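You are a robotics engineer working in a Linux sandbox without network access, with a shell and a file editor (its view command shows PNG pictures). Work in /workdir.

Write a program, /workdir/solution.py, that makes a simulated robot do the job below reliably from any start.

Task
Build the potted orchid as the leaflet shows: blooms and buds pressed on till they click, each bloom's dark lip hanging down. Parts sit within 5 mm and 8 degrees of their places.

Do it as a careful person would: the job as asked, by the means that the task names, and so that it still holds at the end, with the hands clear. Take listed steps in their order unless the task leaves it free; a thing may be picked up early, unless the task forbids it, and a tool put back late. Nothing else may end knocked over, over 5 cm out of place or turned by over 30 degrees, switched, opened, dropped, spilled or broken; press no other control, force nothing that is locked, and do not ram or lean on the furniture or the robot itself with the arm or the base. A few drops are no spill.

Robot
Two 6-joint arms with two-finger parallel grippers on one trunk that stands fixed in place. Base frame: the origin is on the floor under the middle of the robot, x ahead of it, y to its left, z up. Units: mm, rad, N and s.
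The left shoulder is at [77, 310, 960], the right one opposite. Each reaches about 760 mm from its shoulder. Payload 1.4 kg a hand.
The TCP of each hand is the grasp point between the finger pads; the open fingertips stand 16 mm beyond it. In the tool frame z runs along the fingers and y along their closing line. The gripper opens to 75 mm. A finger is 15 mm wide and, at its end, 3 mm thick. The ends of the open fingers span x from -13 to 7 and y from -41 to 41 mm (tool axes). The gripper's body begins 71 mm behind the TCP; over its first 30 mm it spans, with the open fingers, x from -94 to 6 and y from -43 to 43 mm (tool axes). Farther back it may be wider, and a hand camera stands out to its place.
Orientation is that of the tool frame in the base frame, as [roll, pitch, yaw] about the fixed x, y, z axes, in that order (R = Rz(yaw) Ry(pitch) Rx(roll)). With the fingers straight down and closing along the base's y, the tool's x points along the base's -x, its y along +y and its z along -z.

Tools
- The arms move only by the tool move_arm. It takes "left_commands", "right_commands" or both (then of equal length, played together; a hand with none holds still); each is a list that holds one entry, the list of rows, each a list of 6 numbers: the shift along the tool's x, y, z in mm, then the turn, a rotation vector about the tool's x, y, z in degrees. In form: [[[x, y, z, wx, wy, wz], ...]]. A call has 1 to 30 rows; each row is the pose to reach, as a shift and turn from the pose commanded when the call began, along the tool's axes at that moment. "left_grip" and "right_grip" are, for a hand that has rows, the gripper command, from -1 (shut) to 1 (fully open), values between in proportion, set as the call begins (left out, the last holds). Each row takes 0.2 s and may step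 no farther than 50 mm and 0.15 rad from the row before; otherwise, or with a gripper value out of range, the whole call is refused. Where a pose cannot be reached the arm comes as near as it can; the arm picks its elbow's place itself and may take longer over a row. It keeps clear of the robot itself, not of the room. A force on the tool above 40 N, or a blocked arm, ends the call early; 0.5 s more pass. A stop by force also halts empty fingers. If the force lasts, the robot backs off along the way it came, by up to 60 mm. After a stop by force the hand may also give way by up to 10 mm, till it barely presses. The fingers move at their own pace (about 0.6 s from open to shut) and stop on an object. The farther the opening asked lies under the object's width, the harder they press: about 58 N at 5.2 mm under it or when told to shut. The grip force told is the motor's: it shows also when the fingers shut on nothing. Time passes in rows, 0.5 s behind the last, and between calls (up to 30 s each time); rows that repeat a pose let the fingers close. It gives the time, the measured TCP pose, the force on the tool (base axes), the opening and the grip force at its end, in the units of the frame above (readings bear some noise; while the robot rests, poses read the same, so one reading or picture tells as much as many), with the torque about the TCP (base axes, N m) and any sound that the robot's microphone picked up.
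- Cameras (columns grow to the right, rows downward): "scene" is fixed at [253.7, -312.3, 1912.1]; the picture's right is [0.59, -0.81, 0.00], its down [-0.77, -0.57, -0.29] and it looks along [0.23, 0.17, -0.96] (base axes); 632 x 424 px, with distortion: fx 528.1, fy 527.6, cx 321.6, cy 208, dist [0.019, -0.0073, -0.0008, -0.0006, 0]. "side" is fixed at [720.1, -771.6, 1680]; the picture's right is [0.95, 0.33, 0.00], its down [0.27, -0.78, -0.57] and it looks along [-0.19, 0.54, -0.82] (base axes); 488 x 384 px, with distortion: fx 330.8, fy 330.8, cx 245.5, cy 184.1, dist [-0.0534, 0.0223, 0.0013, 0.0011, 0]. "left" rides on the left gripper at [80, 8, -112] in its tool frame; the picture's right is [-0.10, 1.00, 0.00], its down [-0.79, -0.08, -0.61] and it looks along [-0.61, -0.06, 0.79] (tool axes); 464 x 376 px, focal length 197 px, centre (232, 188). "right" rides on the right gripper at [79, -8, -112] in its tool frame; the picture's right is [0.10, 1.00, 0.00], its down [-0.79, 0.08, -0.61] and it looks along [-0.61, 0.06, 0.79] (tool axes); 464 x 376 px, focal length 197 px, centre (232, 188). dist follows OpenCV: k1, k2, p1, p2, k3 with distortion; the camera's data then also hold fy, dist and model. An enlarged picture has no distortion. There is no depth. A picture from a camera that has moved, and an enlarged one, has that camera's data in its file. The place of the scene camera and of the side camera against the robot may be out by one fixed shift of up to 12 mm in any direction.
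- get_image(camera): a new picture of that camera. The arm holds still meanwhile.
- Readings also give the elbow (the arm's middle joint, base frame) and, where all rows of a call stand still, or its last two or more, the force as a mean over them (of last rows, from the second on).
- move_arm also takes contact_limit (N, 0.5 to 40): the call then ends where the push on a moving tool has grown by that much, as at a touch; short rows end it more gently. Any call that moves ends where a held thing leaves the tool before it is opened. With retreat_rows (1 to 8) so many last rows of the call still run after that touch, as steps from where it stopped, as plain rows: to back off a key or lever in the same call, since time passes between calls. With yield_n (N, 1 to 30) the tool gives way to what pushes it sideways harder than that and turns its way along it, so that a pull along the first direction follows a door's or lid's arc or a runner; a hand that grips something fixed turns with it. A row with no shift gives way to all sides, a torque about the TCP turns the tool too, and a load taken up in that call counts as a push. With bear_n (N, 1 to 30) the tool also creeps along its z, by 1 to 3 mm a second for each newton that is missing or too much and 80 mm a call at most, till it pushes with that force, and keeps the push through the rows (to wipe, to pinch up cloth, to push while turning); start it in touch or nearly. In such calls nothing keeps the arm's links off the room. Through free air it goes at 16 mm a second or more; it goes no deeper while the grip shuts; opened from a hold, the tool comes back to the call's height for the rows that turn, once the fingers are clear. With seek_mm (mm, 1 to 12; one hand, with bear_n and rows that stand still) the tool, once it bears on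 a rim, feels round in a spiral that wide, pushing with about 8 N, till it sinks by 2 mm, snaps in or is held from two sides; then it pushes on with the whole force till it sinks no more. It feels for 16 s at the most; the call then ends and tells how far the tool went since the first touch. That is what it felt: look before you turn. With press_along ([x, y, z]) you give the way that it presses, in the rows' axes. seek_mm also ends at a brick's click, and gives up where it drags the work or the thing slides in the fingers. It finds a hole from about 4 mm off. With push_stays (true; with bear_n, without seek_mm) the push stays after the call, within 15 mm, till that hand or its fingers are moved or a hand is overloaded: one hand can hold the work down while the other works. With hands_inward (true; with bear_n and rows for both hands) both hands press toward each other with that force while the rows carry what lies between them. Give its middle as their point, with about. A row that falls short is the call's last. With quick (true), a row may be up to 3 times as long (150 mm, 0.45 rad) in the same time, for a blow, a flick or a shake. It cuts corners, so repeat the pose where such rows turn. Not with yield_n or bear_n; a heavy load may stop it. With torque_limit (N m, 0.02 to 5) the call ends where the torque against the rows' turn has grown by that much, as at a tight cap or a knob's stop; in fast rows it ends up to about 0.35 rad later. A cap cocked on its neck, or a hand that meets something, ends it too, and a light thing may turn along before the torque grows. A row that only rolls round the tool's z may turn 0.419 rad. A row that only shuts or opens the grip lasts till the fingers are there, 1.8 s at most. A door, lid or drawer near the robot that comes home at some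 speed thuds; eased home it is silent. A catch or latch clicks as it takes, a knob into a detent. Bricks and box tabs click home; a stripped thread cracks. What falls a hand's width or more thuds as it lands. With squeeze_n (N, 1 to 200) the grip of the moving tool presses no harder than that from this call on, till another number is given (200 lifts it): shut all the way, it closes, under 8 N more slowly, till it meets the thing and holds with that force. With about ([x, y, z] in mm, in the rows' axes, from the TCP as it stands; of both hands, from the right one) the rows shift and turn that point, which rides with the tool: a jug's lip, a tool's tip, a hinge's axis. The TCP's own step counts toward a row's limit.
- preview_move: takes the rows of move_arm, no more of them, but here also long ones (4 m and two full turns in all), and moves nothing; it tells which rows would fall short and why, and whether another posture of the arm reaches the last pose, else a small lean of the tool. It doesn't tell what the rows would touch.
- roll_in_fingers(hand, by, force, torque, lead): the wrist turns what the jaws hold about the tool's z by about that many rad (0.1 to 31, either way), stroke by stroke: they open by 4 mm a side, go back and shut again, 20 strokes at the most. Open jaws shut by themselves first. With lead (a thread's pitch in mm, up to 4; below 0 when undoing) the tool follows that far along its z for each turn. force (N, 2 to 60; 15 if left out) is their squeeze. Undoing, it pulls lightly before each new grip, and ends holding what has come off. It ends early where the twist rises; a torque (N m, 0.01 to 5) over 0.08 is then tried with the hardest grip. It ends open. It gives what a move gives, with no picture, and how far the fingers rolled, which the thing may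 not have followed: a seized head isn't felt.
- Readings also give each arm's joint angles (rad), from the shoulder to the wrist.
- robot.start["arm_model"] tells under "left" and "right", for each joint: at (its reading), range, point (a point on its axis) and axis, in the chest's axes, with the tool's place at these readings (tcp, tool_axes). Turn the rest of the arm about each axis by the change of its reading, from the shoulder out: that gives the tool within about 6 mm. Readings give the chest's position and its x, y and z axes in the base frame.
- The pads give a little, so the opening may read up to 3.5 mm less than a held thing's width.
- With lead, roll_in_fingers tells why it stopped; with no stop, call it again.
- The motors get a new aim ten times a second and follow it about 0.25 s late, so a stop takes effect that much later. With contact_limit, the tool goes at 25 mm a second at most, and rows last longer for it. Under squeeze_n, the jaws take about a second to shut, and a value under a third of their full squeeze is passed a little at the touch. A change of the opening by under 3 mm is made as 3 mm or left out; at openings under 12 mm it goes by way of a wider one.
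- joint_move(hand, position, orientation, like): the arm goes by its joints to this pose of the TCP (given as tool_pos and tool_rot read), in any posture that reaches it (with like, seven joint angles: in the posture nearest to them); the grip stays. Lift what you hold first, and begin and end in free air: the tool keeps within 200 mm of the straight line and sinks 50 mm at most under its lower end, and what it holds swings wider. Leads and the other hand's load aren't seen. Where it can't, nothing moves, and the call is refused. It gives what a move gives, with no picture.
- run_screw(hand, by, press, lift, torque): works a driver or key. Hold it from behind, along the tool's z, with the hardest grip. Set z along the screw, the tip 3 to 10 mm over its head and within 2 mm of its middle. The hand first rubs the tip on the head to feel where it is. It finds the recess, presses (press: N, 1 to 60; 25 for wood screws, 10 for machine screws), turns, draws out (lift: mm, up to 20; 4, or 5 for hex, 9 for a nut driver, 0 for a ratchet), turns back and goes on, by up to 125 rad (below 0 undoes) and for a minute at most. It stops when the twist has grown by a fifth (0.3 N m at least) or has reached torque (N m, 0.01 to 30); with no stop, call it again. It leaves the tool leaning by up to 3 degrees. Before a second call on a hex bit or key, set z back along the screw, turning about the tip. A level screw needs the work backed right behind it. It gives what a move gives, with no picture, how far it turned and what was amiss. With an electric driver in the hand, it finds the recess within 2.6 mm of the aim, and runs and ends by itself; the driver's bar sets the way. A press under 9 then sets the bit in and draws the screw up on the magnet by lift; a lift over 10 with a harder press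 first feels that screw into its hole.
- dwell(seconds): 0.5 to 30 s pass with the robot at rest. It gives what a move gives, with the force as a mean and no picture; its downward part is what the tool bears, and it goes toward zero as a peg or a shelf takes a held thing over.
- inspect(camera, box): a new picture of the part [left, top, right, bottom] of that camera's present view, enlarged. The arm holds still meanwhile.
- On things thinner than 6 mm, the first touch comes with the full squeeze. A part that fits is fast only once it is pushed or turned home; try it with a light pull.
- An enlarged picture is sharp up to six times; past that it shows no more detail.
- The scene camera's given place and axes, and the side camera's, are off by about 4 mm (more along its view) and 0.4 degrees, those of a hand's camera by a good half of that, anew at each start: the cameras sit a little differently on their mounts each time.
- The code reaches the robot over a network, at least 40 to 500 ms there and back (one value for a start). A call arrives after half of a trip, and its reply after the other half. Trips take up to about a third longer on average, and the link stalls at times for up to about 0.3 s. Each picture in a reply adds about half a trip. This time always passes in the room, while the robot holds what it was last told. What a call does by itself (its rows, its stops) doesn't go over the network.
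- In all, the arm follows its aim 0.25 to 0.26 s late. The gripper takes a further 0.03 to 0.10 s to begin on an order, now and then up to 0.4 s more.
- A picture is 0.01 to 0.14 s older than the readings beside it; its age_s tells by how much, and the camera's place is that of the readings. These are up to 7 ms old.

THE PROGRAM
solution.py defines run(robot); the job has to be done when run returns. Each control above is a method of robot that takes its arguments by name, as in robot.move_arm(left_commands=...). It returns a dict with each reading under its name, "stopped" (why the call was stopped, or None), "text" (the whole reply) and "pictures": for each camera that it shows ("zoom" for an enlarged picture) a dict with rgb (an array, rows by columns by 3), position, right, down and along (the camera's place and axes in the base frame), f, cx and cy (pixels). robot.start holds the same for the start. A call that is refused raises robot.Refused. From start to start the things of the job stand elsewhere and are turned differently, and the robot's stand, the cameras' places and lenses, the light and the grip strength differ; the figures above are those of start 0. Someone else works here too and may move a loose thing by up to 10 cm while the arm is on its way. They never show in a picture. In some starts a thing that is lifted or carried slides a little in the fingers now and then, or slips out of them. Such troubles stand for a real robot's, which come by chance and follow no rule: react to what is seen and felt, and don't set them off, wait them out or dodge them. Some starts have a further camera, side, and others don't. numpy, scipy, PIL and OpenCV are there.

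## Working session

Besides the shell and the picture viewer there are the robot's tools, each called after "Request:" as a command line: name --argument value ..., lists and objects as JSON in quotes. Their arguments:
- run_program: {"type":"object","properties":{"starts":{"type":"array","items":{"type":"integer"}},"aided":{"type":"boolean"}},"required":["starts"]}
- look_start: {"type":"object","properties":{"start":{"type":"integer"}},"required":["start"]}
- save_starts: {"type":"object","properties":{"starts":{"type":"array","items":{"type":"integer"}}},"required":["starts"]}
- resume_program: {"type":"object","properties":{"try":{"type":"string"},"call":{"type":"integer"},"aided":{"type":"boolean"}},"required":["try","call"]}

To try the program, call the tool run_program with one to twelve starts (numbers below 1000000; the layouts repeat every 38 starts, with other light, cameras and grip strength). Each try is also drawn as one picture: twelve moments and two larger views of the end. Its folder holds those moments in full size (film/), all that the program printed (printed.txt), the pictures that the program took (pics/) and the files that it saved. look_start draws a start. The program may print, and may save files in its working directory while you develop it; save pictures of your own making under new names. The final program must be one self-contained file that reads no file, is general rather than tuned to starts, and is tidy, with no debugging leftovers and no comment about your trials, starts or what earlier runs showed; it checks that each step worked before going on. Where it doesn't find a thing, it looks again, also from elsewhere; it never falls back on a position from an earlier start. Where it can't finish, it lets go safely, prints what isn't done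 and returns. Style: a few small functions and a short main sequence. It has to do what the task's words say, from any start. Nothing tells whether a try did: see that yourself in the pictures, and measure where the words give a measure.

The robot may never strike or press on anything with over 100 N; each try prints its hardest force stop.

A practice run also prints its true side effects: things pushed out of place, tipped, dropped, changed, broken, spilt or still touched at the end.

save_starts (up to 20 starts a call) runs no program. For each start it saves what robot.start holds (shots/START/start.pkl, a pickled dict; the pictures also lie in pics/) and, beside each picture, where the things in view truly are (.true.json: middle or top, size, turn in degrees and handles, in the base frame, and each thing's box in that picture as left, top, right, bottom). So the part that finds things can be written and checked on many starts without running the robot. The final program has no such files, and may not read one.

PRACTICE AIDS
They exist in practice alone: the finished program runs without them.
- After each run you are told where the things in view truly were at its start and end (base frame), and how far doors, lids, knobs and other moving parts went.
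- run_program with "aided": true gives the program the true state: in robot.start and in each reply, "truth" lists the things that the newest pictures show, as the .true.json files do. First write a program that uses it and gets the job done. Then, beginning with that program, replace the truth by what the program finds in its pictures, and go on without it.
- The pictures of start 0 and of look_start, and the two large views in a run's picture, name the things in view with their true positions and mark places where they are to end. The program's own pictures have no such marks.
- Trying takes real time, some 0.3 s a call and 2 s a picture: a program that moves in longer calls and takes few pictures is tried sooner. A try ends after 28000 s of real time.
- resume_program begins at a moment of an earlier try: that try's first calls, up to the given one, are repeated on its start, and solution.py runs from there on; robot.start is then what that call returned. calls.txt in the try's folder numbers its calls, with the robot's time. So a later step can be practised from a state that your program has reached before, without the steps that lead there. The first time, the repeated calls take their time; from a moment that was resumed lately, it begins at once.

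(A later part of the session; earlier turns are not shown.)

```bash
cd /workdir; cat dev/src/e_arm.py dev/src/g_cell.py
```

```text
# ---------------------------------------------------------------- the arms

PLAY = np.array([[6.2, 5, 5, 9, 14, 11], [0, 2.1, 2.3, 8.5, 0, 0]]) / 1000  # how far friction leaves each joint behind, and more for each N m
SAG = np.array([[0, 2, 0, 0, 0, 0], [0, -0.6, -0.7, 0, 0, 0]]) / 1000  # how far each joint has to be aimed off, and more for each N m
LEVER = np.array([500, 500, 400, 250, 200, 100])  # mm of travel for each radian of a joint
STIFFNESS = np.array([80, 80, 80, 10, 10, 10]) * 1000.0  # N mm for each radian that a joint is held off its aim
FULL_WIDTH, LINK = 75.0, 44.0  # the fingers' widest opening, and the radius of the links


def finger_balls():
    """Balls (x, y, z, radius) that hold the finger whose inner face is at y = 0."""
    balls = []
    for z, r in (13.5, 2), (10, 2.2), (6, 2.5), (2, 2.8), (-3, 3), (-9, 3.4), (-16, 4.5), (-25, 6.5), (-36, 9), (-50, 12), (-62, 14):
        low, high, inner = (np.interp(-z, -FINGER[:, 0], FINGER[:, i]) for i in (1, 2, 3))
        n = int((high - low - 2 * r) / (1.7 * r)) + 2
        balls += [(x, inner + r - 0.3, z, r + max(-z - 12, 0) / 15) for x in np.linspace(low + r, high - r, n)]
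    return np.array(balls)


FINGER_BALLS = finger_balls()
BODY_BALLS = np.array([(x, y, -80, 11) for x in np.linspace(-85, -3, 7) for y in np.linspace(-35, 35, 6)]
                      + [(x, y, -96, 18) for x in np.linspace(-78, -10, 4) for y in (-30, 0, 30)]
                      + [(-44, 0, z, 38) for z in (-125, -150, -180)] + [(88, y, -122, 17) for y in (-8, 8)]
                      + [(x, 0, -126, 16) for x in (5, 32, 59)])


def hand_balls(widths):
    """For each opening, balls that hold the hand."""
    finger = FINGER_BALLS + np.multiply.outer(np.atleast_1d(widths), [[0, 0.5, 0, 0]])
    return np.concatenate([finger, finger * [1, -1, 1, 1], np.broadcast_to(BODY_BALLS, (len(finger), *BODY_BALLS.shape))], 1)


def carry(T, balls):
    """Balls moved by poses (n, 4, 4)."""
    points = apply(T, balls[..., :3])
    return np.concatenate([points, np.broadcast_to(balls[..., 3:], (*points.shape[:2], 1))], -1)


def between(A, B, share):
    """The pose that part of the way from A to B, on a straight line."""
    return A @ untwist(twist(inv(A) @ B) * share)


def pivoted(axis, degrees):
    """A turn about the middle of the pads, in the tool frame."""
    return shift(z=9) @ turn(axis, degrees) @ shift(z=-9)


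def thing_balls(model, T, radius=2.0):
    points = apply(T, model.skin(5))
    return np.c_[points, np.full(len(points), radius)]


class Trouble(Exception):
    """A step that didn't go as planned."""


class Arm:
    """One arm with its camera. Its poses and joint angles are the true ones, as far as they are calibrated."""

    def __init__(self, robot, side):
        self.robot, self.side = robot, side
        self.kin, self.nominal = Kinematics(robot.start, side), Kinematics(robot.start, side)
        self.offsets, self.backlash = np.zeros(6), 0.0
        self.trim, self.way = np.zeros(6), np.zeros(6)
        self.held, self.heard, self.adrift, self.setbacks, self.tried = None, "", False, [], []
        self.update(robot.start)
        self.goal, self.command = self.read, self.nominal.forward(self.read)
        self.mount = self.given_mount = inv(self.command) @ camera_of(robot.start["pictures"][side])

    def update(self, reply):
        self.angles = list(reply[self.side + "_joint angles"])
        T = self.nominal.forward(np.array(self.angles)[Kinematics.JOINTS])
        self.read = self.nominal.inverse(pose(T[:3, :3], reply[self.side + "_tool_pos"]))[0][0]
        self.width = reply[self.side + "_width"]
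        self.heard += "".join(line for line in reply["text"].splitlines() if "heard" in line)

    @property
    def q(self):
        return self.read + self.offsets + self.backlash * self.way * np.eye(6)[0]

    @property
    def T(self):
        return self.kin.forward(self.q)

    @property
    def aim(self):
        return self.kin.forward(self.goal + self.offsets)

    @property
    def eye(self):
        return self.T @ self.mount

    @property
    def load(self):
        return self.held and thing_balls(self.held.model, self.held.local)

    def joints(self, T):
        qs, margin = self.kin.inverse(T)
        if margin.min() < 0.005:
            raise Trouble(f"a place is beyond the {self.side} arm's reach")
        return qs if T.ndim == 3 else qs[0]

    def balls(self, qs, width=None, load=None):
        """Balls (n, k, 4) that hold the hand, the links and a load (balls in the tool frame)."""
        T, p, axes = self.kin.chain(qs)
        elbow = 0.82 * p[:, 2] + 0.18 * p[:, 3] + 0.2 * np.cross(p[:, 3] - p[:, 2], axes[:, 2])
        spans = ((p[:, 1], p[:, 2], (0.6, 0.8, 1)), (elbow, elbow + 28 * axes[:, 2], (-1, 1)), (elbow, p[:, 3], (0.2, 0.4, 0.6, 0.8, 1)),
                 (p[:, 3], p[:, 4], (0.5, 1)), (p[:, 4], p[:, 4] + 18 * axes[:, 4], (1,)))
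        links = np.stack([np.c_[a + (b - a) * share, np.full(len(T), LINK)] for a, b, shares in spans for share in shares], 1)
        hand = carry(T, hand_balls(self.width if width is None else width))
        return np.concatenate([hand, links] + ([] if load is None else [carry(T, load)]), 1)

    def send(self, poses, **options):
        """Command poses, in as many rows and calls as that takes."""
        rows = []
        for T in poses:
            last = rows[-1] if rows else self.command
            n = int(max(np.array(gap(last, T)) / (46, 8))) + 1
            rows += [between(last, T, (i + 1) / n) for i in range(n)]
        for chunk in np.array_split(np.array(rows), -(-len(rows) // 30)):
            steps = [(twist(inv(self.command) @ T) * np.repeat([1, 180 / np.pi], 3)).tolist() for T in chunk]
            reply = self.robot.move_arm(**{self.side + "_commands": [steps]}, **options)
            self.update(reply)
            self.command = chunk[-1]
            if reply["stopped"] or "out of reach" in reply["text"]:
                self.reset()
                raise Trouble(f"the {self.side} arm fell short: {reply['stopped'] or 'out of reach'}")

    def reset(self):
        """After a move that fell short, make the measured pose the commanded one."""
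        self.goal, self.command, self.way, self.adrift = self.read, self.nominal.forward(self.read), np.zeros(6), True
        position, orientation = self.command[:3, 3].tolist(), Rotation.from_matrix(self.command[:3, :3]).as_euler("xyz").tolist()
        with contextlib.suppress(self.robot.Refused):
            self.update(self.robot.joint_move(hand=self.side, position=position, orientation=orientation, like=self.angles))
            self.adrift = False

    def bearing(self, qs):
        """The torques (N m) that the arm's own weight puts on its joints."""
        T, p, axes = self.kin.chain(qs)
        masses = (1.2, (p[:, 1] + p[:, 2]) / 2, 1), (1.0, (p[:, 2] + p[:, 3]) / 2, 2), (0.6, p[:, 4], 3), (0.8, T[:, :3, 3] - 130 * T[:, :3, 2], 5)
        return sum(0.0098 * kg * np.sum(np.cross(at[:, None] - p, -Z) * axes, 2) * (np.arange(6) <= last) for kg, at, last in masses)

    def follow(self, path, learn=0.0, ahead=0.0):
        """Drive through joint angles, aiming past each by what friction holds back and by ahead; learn from where the arm ends."""
        if self.adrift:
            self.reset()
        aims, torques = [], self.bearing(path)
        plays, sags = PLAY[0] + PLAY[1] * np.abs(torques), SAG[0] + SAG[1] * torques + self.trim
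        for q, play, sag, more in zip(path - self.offsets, plays, sags, np.broadcast_to(ahead, path.shape)):
            way = np.where(np.abs(q - self.goal) > 2e-4, np.sign(q - self.goal), self.way)
            if not aims and (way != self.way).any():
                aims.append(self.goal + sag + play * way)
            self.way, self.goal = way, q
            aims.append(q + more + sag + play * way - self.backlash * way * np.eye(6)[0])
        self.send(self.nominal.chain(aims + aims[-1:])[0])
        self.trim = np.clip(self.trim + learn * (path[-1] - self.q), -0.015, 0.015)

    def line(self, A, B, step):
        """Joint angles that lead straight from one pose to another."""
        n = int(max(np.array(gap(A, B)) / (step, step / 2))) + 1
        return self.joints(np.array([between(A, B, (i + 1) / n) for i in range(n)]))

    def straight(self, T, step=4.0):
        self.follow(self.line(self.aim, T, step))

    def enter(self, T, way):
        """Go straight to a pose, and press on if the tool falls short along the way there."""
        self.straight(T, 3.5)
        for _ in range(2):
            short = (T[:3, 3] - self.T[:3, 3]) @ way
            if short > 1.3:
                self.straight(shift(*way * min(short, 4)) @ self.aim)

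    def back_off(self, mm):
        """Draw back along the fingers, as far as the joints allow."""
        qs, margin = self.kin.inverse(self.aim @ np.array([shift(z=-back) for back in np.linspace(0, mm, 7)]))
        self.follow(qs[:np.r_[margin[1:] > 0.005, False].argmin() + 1])

    def approach(self, T, back, tolerance, point, tries=4):
        """Come to a pose from a short way back, again and again until a point of the tool is that near across the way. Return the miss."""
        start, way = shift(*back) @ T, unit(back)
        path = self.line(start, T, 3.0)
        short = path[-1] - self.joints(start)
        path = path - np.outer(np.linspace(1, 0, len(path)), np.sign(short) * np.maximum(0.012 - np.abs(short), 0))
        for attempt in range(tries):
            self.follow(np.r_[self.line(self.aim, self.kin.forward(path[0]), 8.0), path], 0.7 if attempt < 2 else 0.4)
            miss = apply(self.T, point) - apply(T, point)
            miss = np.linalg.norm(miss - way * (miss @ way) * 0.7)
            if miss < tolerance:
                break
        return miss

    def relax(self):
        """Stop pressing, and stay where the tool is."""
        self.goal, self.way = self.read, np.zeros(6)
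        self.follow(self.q[None])

    def wiggle(self, T, way, radius, force=0.0):
        """Go to a pose while the wrist circles, which frees a held part that catches on the edge of its hole.

        A force is built up meanwhile, with which the part's origin presses on along that way; the circles grow with it.
        """
        i, (_, points, axes) = np.arange(1, 19), self.kin.chain(self.q)
        slopes = np.cross(axes[0], self.held.T[:3, 3] - points[0])
        levers = np.maximum(np.linalg.norm(np.cross(slopes[3:5], way), axis=1), 110)
        pushed = force * np.minimum(i / 8, 1)
        circle = (radius + 0.6 * pushed) * np.minimum(np.minimum(i, i[-1] - i) / 2.5, 1) * np.exp(2j * np.pi * i / 9)
        path = np.linspace(self.goal + self.offsets, self.joints(T), len(i) + 1)[1:]
        path[:, 3:5] += np.c_[circle.real, circle.imag] / levers
        self.follow(path, ahead=np.outer(pushed, slopes @ way / STIFFNESS))
        if force:
            self.relax()

    def grip(self, width, force=200):
        """Open or shut the fingers, pressing no harder than that."""
        options = {self.side + "_grip": float(np.clip(2 * width / FULL_WIDTH - 1, -1, 1)), "squeeze_n": force}
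        self.send([self.command], **options)
        for _ in range(6):
            before = self.width
            if width and abs(before - width) < 1.5:
                return
            self.send([self.command])
            if abs(self.width - before) < 0.3:
                return

    def slacken(self):
        """Keep hold, but as lightly as the fingers can."""
        for force in 4, 1:
            self.send([self.command] * 3, **{self.side + "_grip": -1, "squeeze_n": force})

    def take(self, thing):
        self.held = thing
        thing.attach(self)

    def let_go(self, opening, parent=None):
        self.held.attach(parent)
        self.held = None
        self.grip(opening)


# ---------------------------------------------------------------- the robot among the things

PARKS = np.array([(-0.6, -0.9, 2.3, 1.1, 1.57, 0), (0.25, -0.9, 2.3, 1.1, 1.57, 0)])
DOWNWARD = np.array([turn(Z, yaw) @ turn(Y, -tilt) @ turn(Y, 180) @ turn(Z, roll)
                     for yaw in range(-120, 121, 15) for tilt in range(4, 110, 12) for roll in range(-90, 91, 30)])


class Cell:
    """Both arms, the cameras and what is known about the things."""

    def __init__(self, robot):
        self.robot, self.arms = robot, [Arm(robot, side) for side in SIDES]
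        self.lenses = {name: robot.start["pictures"][name] for name in ("scene", *SIDES)}
        self.whites = {name: grey_of(picture["rgb"]) for name, picture in self.lenses.items()}
        self.scene, self.table, self.place, self.things, self.missed = camera_of(self.lenses["scene"]), None, None, [], []
        self.seated, self.done, self.fruitless, self.rng = {}, set(), [], np.random.default_rng(0)

    def all(self, kind):
        return [thing for thing in self.things if thing.kind == kind]

    def loose(self, kind):
        return [thing for thing in self.all(kind) if thing.loose]

    def one(self, kind):
        if not self.all(kind):
            raise Trouble(f"the {kind} isn't in sight")
        return self.all(kind)[0]

    @property
    def pot(self):
        return self.one("pot")

    @property
    def plant(self):
        return [self.pot, *self.seated.values()]

    def forget(self, thing):
        """Give up a thing that isn't where it was, with all that sits on it."""
        for part in [t for t in self.things if t.parent is thing]:
            self.forget(part)
        self.things.remove(thing)
        self.seated = {seat: part for seat, part in self.seated.items() if part is not thing}
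        self.done &= set(self.seated)

    def other(self, arm):
        return self.arms[arm is self.arms[0]]

    def nearer(self, point):
        return self.arms[int(point[1] < 0)]

    def space(self, without=(), more=(), **options):
        """The obstacles that no hand holds."""
        left_out = [arm.held for arm in self.arms] + list(without)
        return Space(self.table, [t for t in self.things if t not in left_out] + list(more), **options)

    def around(self, arm, margin=0.0):
        """The obstacles for an arm, among them the other arm."""
        other = self.other(arm)
        return self.space(balls=other.balls(other.q, load=other.load)[0], margin=margin)

    def go(self, arm, q, margin=0.0, yields=True):
        """Travel to joint angles, around whatever is in the way; the other arm makes room if it may."""
        other = self.other(arm)
        yields = yields and not other.held
        if yields and Space(self.table, [], other.balls(other.q)[0]).clearance(arm.balls(q, load=arm.load), 60, False)[0] < 60:
            self.park(other)
        for overhang in 15, 300:
            space = self.around(arm, margin)
            out, back = way_out(arm, space, arm.q), way_out(arm, space, q)[::-1]
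            route = find_route(arm, space, out[-1], back[0], overhang)
            if route is not None:
                arm.trim = np.zeros(6)
                return arm.follow(np.r_[out[1:], paced(route), back[1:]])
            if yields:
                self.park(other)
        raise Trouble(f"the {arm.side} arm has no free way")

    def park(self, arm, which=0):
        if travel(arm.q, PARKS[which]) > 80:
            self.go(arm, PARKS[which], yields=False)

    def photo(self, arm, point, radius, marks=()):
        """An enlarged view of a point's surroundings from an arm's camera, whose place is set right by marks: (model, pose) pairs."""
        lens, c = self.lenses[arm.side], apply(inv(arm.eye), point)
        size = np.array(lens["rgb"].shape[1::-1])
        half = size / 2 * np.clip(2 * radius * lens["f"] / max(c[2], 1) / size[1], 1 / 6, 1)
        centre = np.clip(c[:2] / max(c[2], 1) * lens["f"] + [lens["cx"], lens["cy"]], half, size - half)
        picture = self.robot.inspect(camera=arm.side, box=np.round(np.r_[centre - half, centre + half]).astype(int).tolist())["pictures"]["zoom"]
        arm.read = arm.nominal.inverse(camera_of(picture) @ inv(arm.given_mount))[0][0]
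        view, other = View(picture, self.whites[arm.side], arm.eye), self.other(arm)
        view.focus = point
        view.cover_balls(arm.balls(arm.q)[0] + [0, 0, 0, 0.7])
        view.hide(PALM, arm.T)
        if marks:
            view.camera = view.camera @ shift(*-sighted_shift(view, marks, 15))
        view.cover_balls(other.balls(other.q)[0] + [0, 0, 0, 1 if marks else 3])
        return view

    def shapes(self, thing):
        """The models and poses of a thing and of all that sits on it."""
        return [(thing.model, thing.T)] + [shape for part in self.things if part.parent is thing for shape in self.shapes(part)]

    def masked(self, view, thing):
        """A view with what other things hide of a thing left out."""
        view = view.copy()
        if thing.kind == "pot":
            walls = apply(thing.T, MODELS["walls"].skin(2))
            view.cover(walls[(walls - thing.middle)[:, :2] @ unit((view.camera[:3, 3] - thing.middle)[:2]) > 25], 2)
        for other in self.things:
            near = np.linalg.norm(np.cross(other.middle - thing.middle, unit(thing.middle - view.camera[:3, 3])))
            if other is not thing and other.kind not in ("leaflet", "pad", "board") and near < thing.model.radius + other.model.radius + 10:
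                view.cover(other.skin, other.model.spacing)
        return view

    def estimates(self, things, views, poses=None):
        """First guesses of the poses of things; how far off each may be depends on what holds it."""
        found = []
        for thing, T in zip(things, poses or [thing.T for thing in things]):
            base, middle = found[0] if found and thing.parent is things[0] else None, thing.model.middle
            if base:
                prior = leeway(thing.local, (0.8, 0.8, 3), (3, 3, 6))
            elif thing.kind == "pot":
                T = upright(T, 7)
                prior = leeway(T, (3, 3, 2), (0.1, 0.1, 2), SOIL * Z)
            elif isinstance(thing.parent, Arm):
                prior = leeway(thing.local, (3, 2, 3), (3, 6, 3), apply(inv(thing.local), 9 * Z))
            elif thing.kind in STEMS and thing.parent:
                prior = leeway(T, 2.5, (1, 1, 4), STEMS[thing.kind][0])
            else:
                prior = leeway(T, 6, 7, middle)
            found.append(Estimate(thing.model, T, prior, [self.masked(view, thing) for view in views], base))
        return found

    def survey(self):
        """Look over the table with the scene camera, and add what isn't known yet, but not where close looks have twice found nothing."""
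        height, width = self.lenses["scene"]["rgb"].shape[:2]
        boxes = [[round(k) for k in (i * width / 3, j * height / 3, (i + 1) * width / 3, (j + 1) * height / 3)] for j in range(3) for i in range(3)]
        view = View(mosaic([self.robot.inspect(camera="scene", box=b)["pictures"]["zoom"] for b in boxes]), self.whites["scene"], self.scene)
        for arm in self.arms:
            view.cover_balls(arm.balls(arm.q)[0] + [0, 0, 0, 8])
        if self.table is None:
            self.table, self.things = find_table(view), [find_leaflet(view)]
        for one, other in itertools.combinations(self.missed, 2):
            if np.linalg.norm(one.middle - other.middle) < 15:
                view.hide(one.model, one.T, 3 * view.scale(one.middle))
        find_things(view, self.things, self.table)
        for pot in self.all("pot"):
            if pot.T[0, 0] < 0:
                pot.T = pot.T @ turn(Z, 180)

    def viewpoints(self, arm, point, ahead, space, room=ROOM):
        """Joint angles from which an arm has a point at that place in its tool frame, and the lines of sight."""
        poses = shift(*point) @ DOWNWARD @ shift(*-np.asarray(ahead, float))
        qs, margin = arm.kin.inverse(poses)
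        poses, qs = poses[margin > 0.1], qs[margin > 0.1]
        eyes = (poses @ arm.mount)[:, :3, 3]
        free = (space.room(arm, poses, arm.width, arm.load, room) >= room) & past_robot(eyes, point)
        return qs[free], unit(point - eyes[free])


def solve_calibration(cell, sightings, fingers, seen):
    """The arms' errors and the pot's pose that best explain the pictures of the pot and of the fingers."""
    own_spread = np.r_[np.full(6, 0.04), 0.002, np.full(3, 1.6), np.full(3, 0.005), np.full(3, 12.0), np.full(3, 0.02)]
    spread = np.r_[own_spread, own_spread, 10, 10, 4, 0.003, 0.003, 0.01, 1, 1, 0.3, 0.001, 0.001, 0.005]

    def adopt(p):
        for arm, own in zip(cell.arms, p[:38].reshape(2, 19)):
            arm.offsets, arm.backlash, arm.mount = own[:6], own[6], arm.given_mount @ untwist(own[7:13])
            arm.kin.range = arm.nominal.range + np.c_[own[:6].clip(0, None), own[:6].clip(None, 0)]
            foot = arm.kin.points[0]
            arm.kin.base = untwist(p[38:44]) @ shift(*foot) @ untwist(own[13:]) @ shift(*-foot)
        cell.pot.T = seen @ untwist(p[44:])

    def misses(p):
        adopt(p * spread)
        terms = [p]
        for arm in cell.arms:
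            qs = [read + arm.offsets + arm.backlash * way * np.eye(6)[0] for read, way, _, _ in sightings[arm.side]]
            for T, (_, _, M, root) in zip(arm.kin.chain(qs)[0] if qs else (), sightings[arm.side]):
                terms.append(root @ twist(inv(T @ arm.mount @ M) @ cell.pot.T))
            terms += [root @ twist(inv(arm.mount @ M)) for M, root in fingers[arm.side]]
        return np.concatenate(terms)

    adopt(least_squares(misses, np.zeros(len(spread)), loss="soft_l1", f_scale=3, max_nfev=20).x * spread)


def in_camera(estimate):
    """An estimate's pose in its one camera's frame, and the root of its information matrix."""
    return inv(estimate.views[0].camera) @ estimate.T, np.linalg.cholesky(inv(estimate.covariance)).T


def sight_pot(cell, arm, doubt):
    view, pot = cell.photo(arm, apply(cell.pot.T, SOIL * Z), 65 + doubt), cell.pot
    view.doubt = np.array([0.5, 0.5, 0.5, 0.0015, 0.0015, 0.0015])
    view = cell.masked(view, pot)
    T = slide(view, pot.model, pot.T, doubt, np.arange(-3, 4) * doubt / 30)
    found, = fit([Estimate(pot.model, T, leeway(T, 25, 6, SOIL * Z), [view])], (20, 14, 10, 6, 4, 3, 3))
    return [(arm.read, arm.way, *in_camera(found))] if found.share > 0.6 else []


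def sight_fingers(cell, arm):
    """Pictures of an arm's own fingertips against a bare part of the table."""
    spots = box(cell.table[0, 0] + np.arange(100, 500, 40), np.linspace(cell.table[0, 1] + 70, cell.table[1, 1] - 70, 26), [TABLE])
    taken = cKDTree(np.concatenate([t.model.skin(12) @ t.T[:3, :3].T + t.T[:3, 3] for t in cell.things])[:, :2]).query(spots[:, :2])[0]
    for spot in spots[np.argsort(0.1 * np.linalg.norm(spots - arm.kin.points[0], axis=1) - np.minimum(taken, 120))]:
        qs, _ = cell.viewpoints(arm, spot, -arm.mount[:3, 3] * 1.2, cell.around(arm), 40)
        if len(qs):
            cell.go(arm, qs[travel(qs, arm.q).argmin()])
            break
    found = []
    for width in (60, 25):
        arm.grip(width)
        view = cell.photo(arm, apply(arm.T, -5 * Z), 0.45 * width + 15)
        view.rgb, view.doubt = view.rgb / np.percentile(view.rgb, 90, axis=(0, 1)).astype(np.float32), view.doubt / 4
        view.depth[:] = FAR
        estimate, = fit([Estimate(gripper_model(arm.width), arm.T, leeway(arm.T, 4, 1), [view])], (24, 16, 10, 6, 4, 3))
        found += [in_camera(estimate)] if estimate.share > 0.6 else []
    return found


def calibrate(cell):
    """Find how far the arms and cameras are off their readings, by looking at the pot from many postures."""
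    sightings, fingers, seen = {side: [] for side in SIDES}, {side: [] for side in SIDES}, cell.pot.T
    for arm in cell.arms:
        visited = [PARKS[0]]
        for i in range(14):
            known = len(sightings[arm.side])
            margin, ahead = (45, 240) if known < 3 else (15, (110, 200)[i % 2])
            qs, sights = cell.viewpoints(arm, apply(cell.pot.T, SOIL * Z), (15, 0, ahead), cell.around(arm, margin))
            qs = qs[sights[:, 2] < -0.55]
            if known < 8 and len(qs):
                novelty = np.linalg.norm((qs[:, None] - visited) * [3, 1.5, 1.5, 1.5, 1.5, 0.7], axis=2).min(1)
                visited.append(qs[novelty.argmax() if known else np.abs(qs[:, 3:] - [0, 1.57, 0]).sum(1).argmin()])
                with contextlib.suppress(Trouble):
                    cell.go(arm, visited[-1], margin)
                    sightings[arm.side] += sight_pot(cell, arm, 70 if known < 2 else 40 if known < 4 else 12)
                    solve_calibration(cell, sightings, fingers, seen)
        if len(sightings[arm.side]) < 6:
            raise Trouble(f"the {arm.side} camera doesn't find the pot")
        fingers[arm.side] = sight_fingers(cell, arm)
        solve_calibration(cell, sightings, fingers, seen)
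        cell.park(arm)
    error = (cell.pot.T - seen)[:2, 3]
    cell.scene, cell.table = shift(*error) @ cell.scene, cell.table + error
    for thing in cell.things:
        if thing is not cell.pot:
            thing.T = shift(*error) @ thing.T
```

```bash
cd /workdir; grep -n "pinch" dev/src/h_plan.py; sed -n '/^def pinch_opening/,/^def rank_pinches/p' dev/src/h_plan.py; sed -n '/^def rank_pinches/,/^def /p' dev/src/h_plan.py; grep -n "worst" -B12 -A6 dev/src/c_vision.py | sed -n 1,120p; cat dev/f38.py; cat dev/hook.py
```

```text
46:PINCH_ROOM = 18.0  # mm by which the fingers open wider than what they pinch
124:    pinches tells for each arm how its partner could pinch the thing home meanwhile: costs and the room that the partner takes.
127:    def __init__(self, poses, away, space, firm=False, pinches=None):
128:        self.poses, self.away, self.space, self.firm, self.pinches = np.reshape(poses, (-1, 4, 4)), away, space, firm, pinches
140:        cost = self.partnering(arm, poses, openings) if self.pinches else np.zeros(len(poses))
154:        for effort, partner in self.pinches[arm]:
169:    """Where a hand leaves a part in its seat, on a plant built so far; on a peg, if it can be, with room for the other hand to pinch."""
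170:    base, short, space, pinches = next(part for part in plant if part.kind == seat.base), seat.slack / 2, Space(cell.table, plant), {}
172:        poses, cost = clear_pinches(cell.table, seat.kind, base.T @ seat.T, plant)
174:            costs = rank_pinches(arm, seat.kind, poses, cost, space, 100)
175:            pinches[cell.other(arm)] = [(costs[k], swept(cell, arm, poses[k], pinch_opening(seat.kind))) for k in some_of(costs / 2, 20, cell.rng)]
176:    for partners in pinches, None:
388:def pinch_poses(kind):
396:def pinch_opening(kind):
397:    return pinch_poses(kind)[2] + PINCH_ROOM
400:def clear_pinches(table, kind, T, rest):
401:    """The pinches of a part seated at T that keep the hand off the rest of the plant, and their costs."""
402:    poses, cost, span = pinch_poses(kind)
410:def rank_pinches(arm, kind, poses, cost, space, wanted=1):
411:    return rank(arm, cost, [(Station(poses, 0 * Z, space), poses, pinch_opening(kind))], wanted)
440:    """For the pot at T, a cost for the outermost pegs, at which one hand has to hold the bud while the other pinches it."""
445:            cost += np.interp(easiest(cell.arms, "bud", goal=station), (1, AWKWARD), (0, 0.1)) if station.pinches else 0.15
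450:    """Where the pot can be dragged to so that the arms reach every leaf and pinch every peg, with few things in the way."""
452:    needs = [(clear_pinches if part.kind in FLOWERS else clear_grasps)(cell.table, part.kind, part.T, plant[:i])
def pinch_opening(kind):
    return pinch_poses(kind)[2] + PINCH_ROOM


def clear_pinches(table, kind, T, rest):
    """The pinches of a part seated at T that keep the hand off the rest of the plant, and their costs."""
    poses, cost, span = pinch_poses(kind)
    poses, space = T @ poses, Space(table, rest)
    keep = np.flatnonzero(poses[:, 2, 2] < 0.2)
    for wider, back, least in (3, 0, -1), (PINCH_ROOM, 0, 1.5), (PINCH_ROOM, 16, 1.5), (PINCH_ROOM, 32, 2):
        keep = keep[space.clearance(carry(poses[keep] @ shift(z=-back), hand_balls(span + wider)), 3, False) > least] if len(keep) else keep
    return poses[keep], cost[keep]


def rank_pinches(arm, kind, poses, cost, space, wanted=1):
def rank_pinches(arm, kind, poses, cost, space, wanted=1):
    return rank(arm, cost, [(Station(poses, 0 * Z, space), poses, pinch_opening(kind))], wanted)


def pot_path(start, end):
177-    rows = np.arange(len(points))
178-    near = best[:, None] + np.arange(9)
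179-    rgb = sample(view.rgb, lines[rows[:, None], near])
180-    slope = np.maximum(np.einsum("nkc,nc->nk", np.diff(rgb, axis=1), rgb[:, 7] - rgb[:, 1]), 0) ** 2
181-    middle = slope @ (np.arange(8) - 3.5) / (slope.sum(1) + 1e-12)
182-    return steps[4:-4][best] + middle, drop[rows, best]
183-
184-
185-class Estimate:
186-    """The pose of a model as some views show it.
187-
188-    prior is the information matrix of the first guess, in the model's frame. The guess moves along with the estimate base, if any.
189:    share tells how much of the outline the views bear out, worst how much the poorest of them does.
190-    """
191-
192-    def __init__(self, model, T, prior, views, base=None):
193-        self.model, self.T, self.prior, self.views, self.base = model, T, prior, views, base
194-        self.first = inv(base.T) @ T if base else T
195:        self.share, self.worst, self.covariance = 0.0, 0.0, inv(prior)
196-
197-    @property
198-    def guess(self):
199-        return self.base.T @ self.first if self.base else self.first
200-
201-
--
247-            for (i, j), edge in edges.items():
248-                rows = np.r_[6 * i:6 * i + 6, 6 * j:6 * j + 6]
249-                A, b = edge.terms()
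250-                information[np.ix_(rows, rows)] += A
251-                pull[rows] += b
252-            steps = [untwist(v) for v in np.linalg.solve(information, pull).reshape(-1, 6)]
253-            for estimate, step in zip(estimates, steps):
254-                estimate.T = estimate.T @ step
255-                for view, move in zip(estimate.views, steps[len(estimates):]):
256-                    view.camera = view.camera @ move
257-    for i, estimate in enumerate(estimates):
258-        hits = [edge.hits for key, edge in edges.items() if key[0] == i]
259:        estimate.share, estimate.worst = np.concatenate(hits + [np.zeros(6)]).mean(), min([h.mean() for h in hits if len(h) > 30], default=1)
260-        estimate.covariance = inv(information)[6 * i:6 * i + 6, 6 * i:6 * i + 6]
261-    return estimates
262-
263-
264-def leeway(T, mm, degrees, about=(0, 0, 0)):
265-    """Information matrix, in the frame T, of a point of it known to mm and a turn known to degrees (base axes)."""
"""refit fixtures near examined things"""
exec(open('/workdir/dev/common.py').read())
ims=[]
for run in sys.argv[1:]:
    r=Replay(run,-1); cell=r.cell
    for st in r.states:
        if 'examine' not in st['stack']: continue
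        (thing,),views=r.load(st); thing.T=st['after'][0]
        for fx in cell.things:
            if fx.kind in FIXTURES and ground([fx],thing.skin,30).max()>TABLE and thing.skin[:,2].min()<TABLE+6 and thing.kind in FLOWERS:
                e=Estimate(fx.model,fx.T,leeway(fx.T,(4,4,2),(0.1,0.1,1),apply(inv(fx.T),thing.middle)),[cell.masked(v,fx) for v in views])
                e0=copy.copy(e); e,=refine([e])
                print(run[-2:],st['n'],thing.kind,fx.kind,'%.2f'%e.share,(apply(e.T@inv(fx.T),thing.middle)-thing.middle).round(1),'thing',(thing.middle-apply(st['things'][st['idx'][0]][1],thing.model.middle)).round(1))
                if st['n'] in (1171,686,687,688,511,512,510): ims+= [ov([e0],250,'before'),ov([e],250,'after')]
sheet(ims,'/tmp/m.png',2)


DEPTH=[0]
def brief(a):
    if isinstance(a,Arm): return a.side
    if isinstance(a,Thing): return '%s@%s'%(a.kind,a.middle.round().astype(int))
    if isinstance(a,Seat): return '#%d %s'%(SEATS.index(a),a.kind)
    if isinstance(a,(list,tuple)) and len(a)<4: return '['+','.join(filter(None,map(brief,a)))+']'
    if isinstance(a,(str,int,bool,np.integer,np.bool_)): return str(a)
    if isinstance(a,float): return '%.1f'%a
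    if isinstance(a,np.ndarray) and a.shape==(4,4): return 'T%s'%a[:3,3].round()
    if isinstance(a,Station): return 'S%s'%a.poses[0,:3,3].round()
    return ''
def note(*a): print(' '*DEPTH[0]+'[%d|%d]'%(R[0].n,R[0].last['t']),*a)
def traced(name,result=False):
    f=globals()[name]
    @functools.wraps(f)
    def g(*a,**k):
        note(name,*filter(None,map(brief,a))); DEPTH[0]+=1; c=time.process_time()
        try:
            r=f(*a,**k)
            if result: note('->',brief(r),'cpu %.1f'%(time.process_time()-c))
            return r
        except Trouble as e:
            if not getattr(e,'told',0): note('TROUBLE',e); e.told=1
            raise
        finally: DEPTH[0]-=1
    globals()[name]=g
for _n in 'find_stray calibrate place_pot clear_away build_step review free_hands search sweep examine grasp check_hold lay_down move_aside drag_pot put_in regrip release hand_over ease_off rake lift'.split(): traced(_n)
for _n in 'choose_pot_place find_stopover find_meeting find_spare_place pinch check_seat watch comes_along'.split(): traced(_n,True)
_refine=refine; LAST=[]
def refine(estimates):
    LAST.append(_refine(estimates)); return LAST[-1]
_locate=locate
def locate(cell,things,views,*more):
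    before=[t.T for t in things]; name='f%04d'%R[0].n; st=record(cell,things,views); LAST.clear()
    ok=_locate(cell,things,views,*more); same=[e for e in LAST if len(e)==len(things)]
    last=same[-1] if len(things)>1 else next((e for e in same[::-1] if np.allclose(e[0].T,things[0].T)),same[0])
    save_fit(last,name); st['ok']=ok; st['after']=[t.T for t in things]
    note('locate',ok,*['%s %.2f %s'%(t.kind,e.share,rel(b,t.T).round(1)) for t,e,b in zip(things,last,before)])
    return ok
_offset=Seat.offset
def _off(s,thing,base):
    r=_offset(s,thing,base); note('   offset %.1f %.1f %.1fdeg'%r,rel(base.T@s.T,thing.T).round(1)); return r
Seat.offset=_off
_grip=Arm.grip
def _g(s,width,force=200):
    _grip(s,width,force)
    if not width: note('shut',s.side,force,'N width',s.width)
Arm.grip=_g
def _moved(name):
    f=getattr(Arm,name)
    def g(s,T,*a,**k):
        r=f(s,T,*a,**k); note(name,s.side,a[2:3] if name=='wiggle' else '','miss',(s.T[:3,3]-T[:3,3]).round(1),'%.1fdeg'%gap(s.T,T)[1],'F',R[0].last[s.side+'_contact_force']); return r
    setattr(Arm,name,g)
for _n in 'approach wiggle enter'.split(): _moved(_n)
_take=Arm.take
def _t(s,thing):
    _take(s,thing); note('take',s.side,thing.kind,'tcp in thing',inv(thing.local)[:3,3].round(1),'z',inv(thing.local)[:3,2],'y',inv(thing.local)[:3,1],'tilt %.0f'%angle(s.T[:3,2],-Z))
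Arm.take=_t
_attempt=attempt
def attempt(cell,step,*details,**k):
    CELL[0]=cell; checkpoint(cell,'c_'+step.__name__+''.join('%02d'%SEATS.index(d) for d in details)+'b'*os.path.exists('c_review.pkl'))
    return _attempt(cell,step,*details,**k)
CELL=[None]
def guarded(f,*a):
    try: f(*a)
    except Exception: print(traceback.format_exc()); say(traceback.format_exc()[-600:])
    say('done',len(CELL[0].done),'troubles',LIMIT['seen'],'calls',R[0].n,'t',R[0].last['t'],'pics',R[0].pics,'cpu',round(time.process_time()),'real',round(time.time()-T00))
_run=run
def run(robot): guarded(_run,Counted(robot))
LIMIT=dict(troubles=14,real=11000,seen=0)
_recover=free_hands
def free_hands(cell):
    LIMIT['seen']+=1
    if LIMIT['seen']>LIMIT['troubles']: checkpoint(cell,'c_end'); raise RuntimeError('too many troubles')
    _recover(cell)
_attempt2=attempt
def attempt(cell,step,*details,**k):
    if time.time()-T00>LIMIT['real']: checkpoint(cell,'c_end'); raise RuntimeError('time')
    return _attempt2(cell,step,*details,**k)
TRACE=[]
_send=Arm.send
def _s(s,poses,**k):
    try: _send(s,poses,**k)
    finally: TRACE.append((R[0].n,s.side,s.nominal.inverse(np.array(poses))[0].astype(np.float32),s.read,s.width,R[0].last[s.side+'_contact_force']))
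Arm.send=_s
_guarded=guarded
def guarded(f,*a):
    _guarded(f,*a); pickle.dump(TRACE,open('trace.pkl','wb')); pickle.dump(STATES,open('states.pkl','wb'))
```

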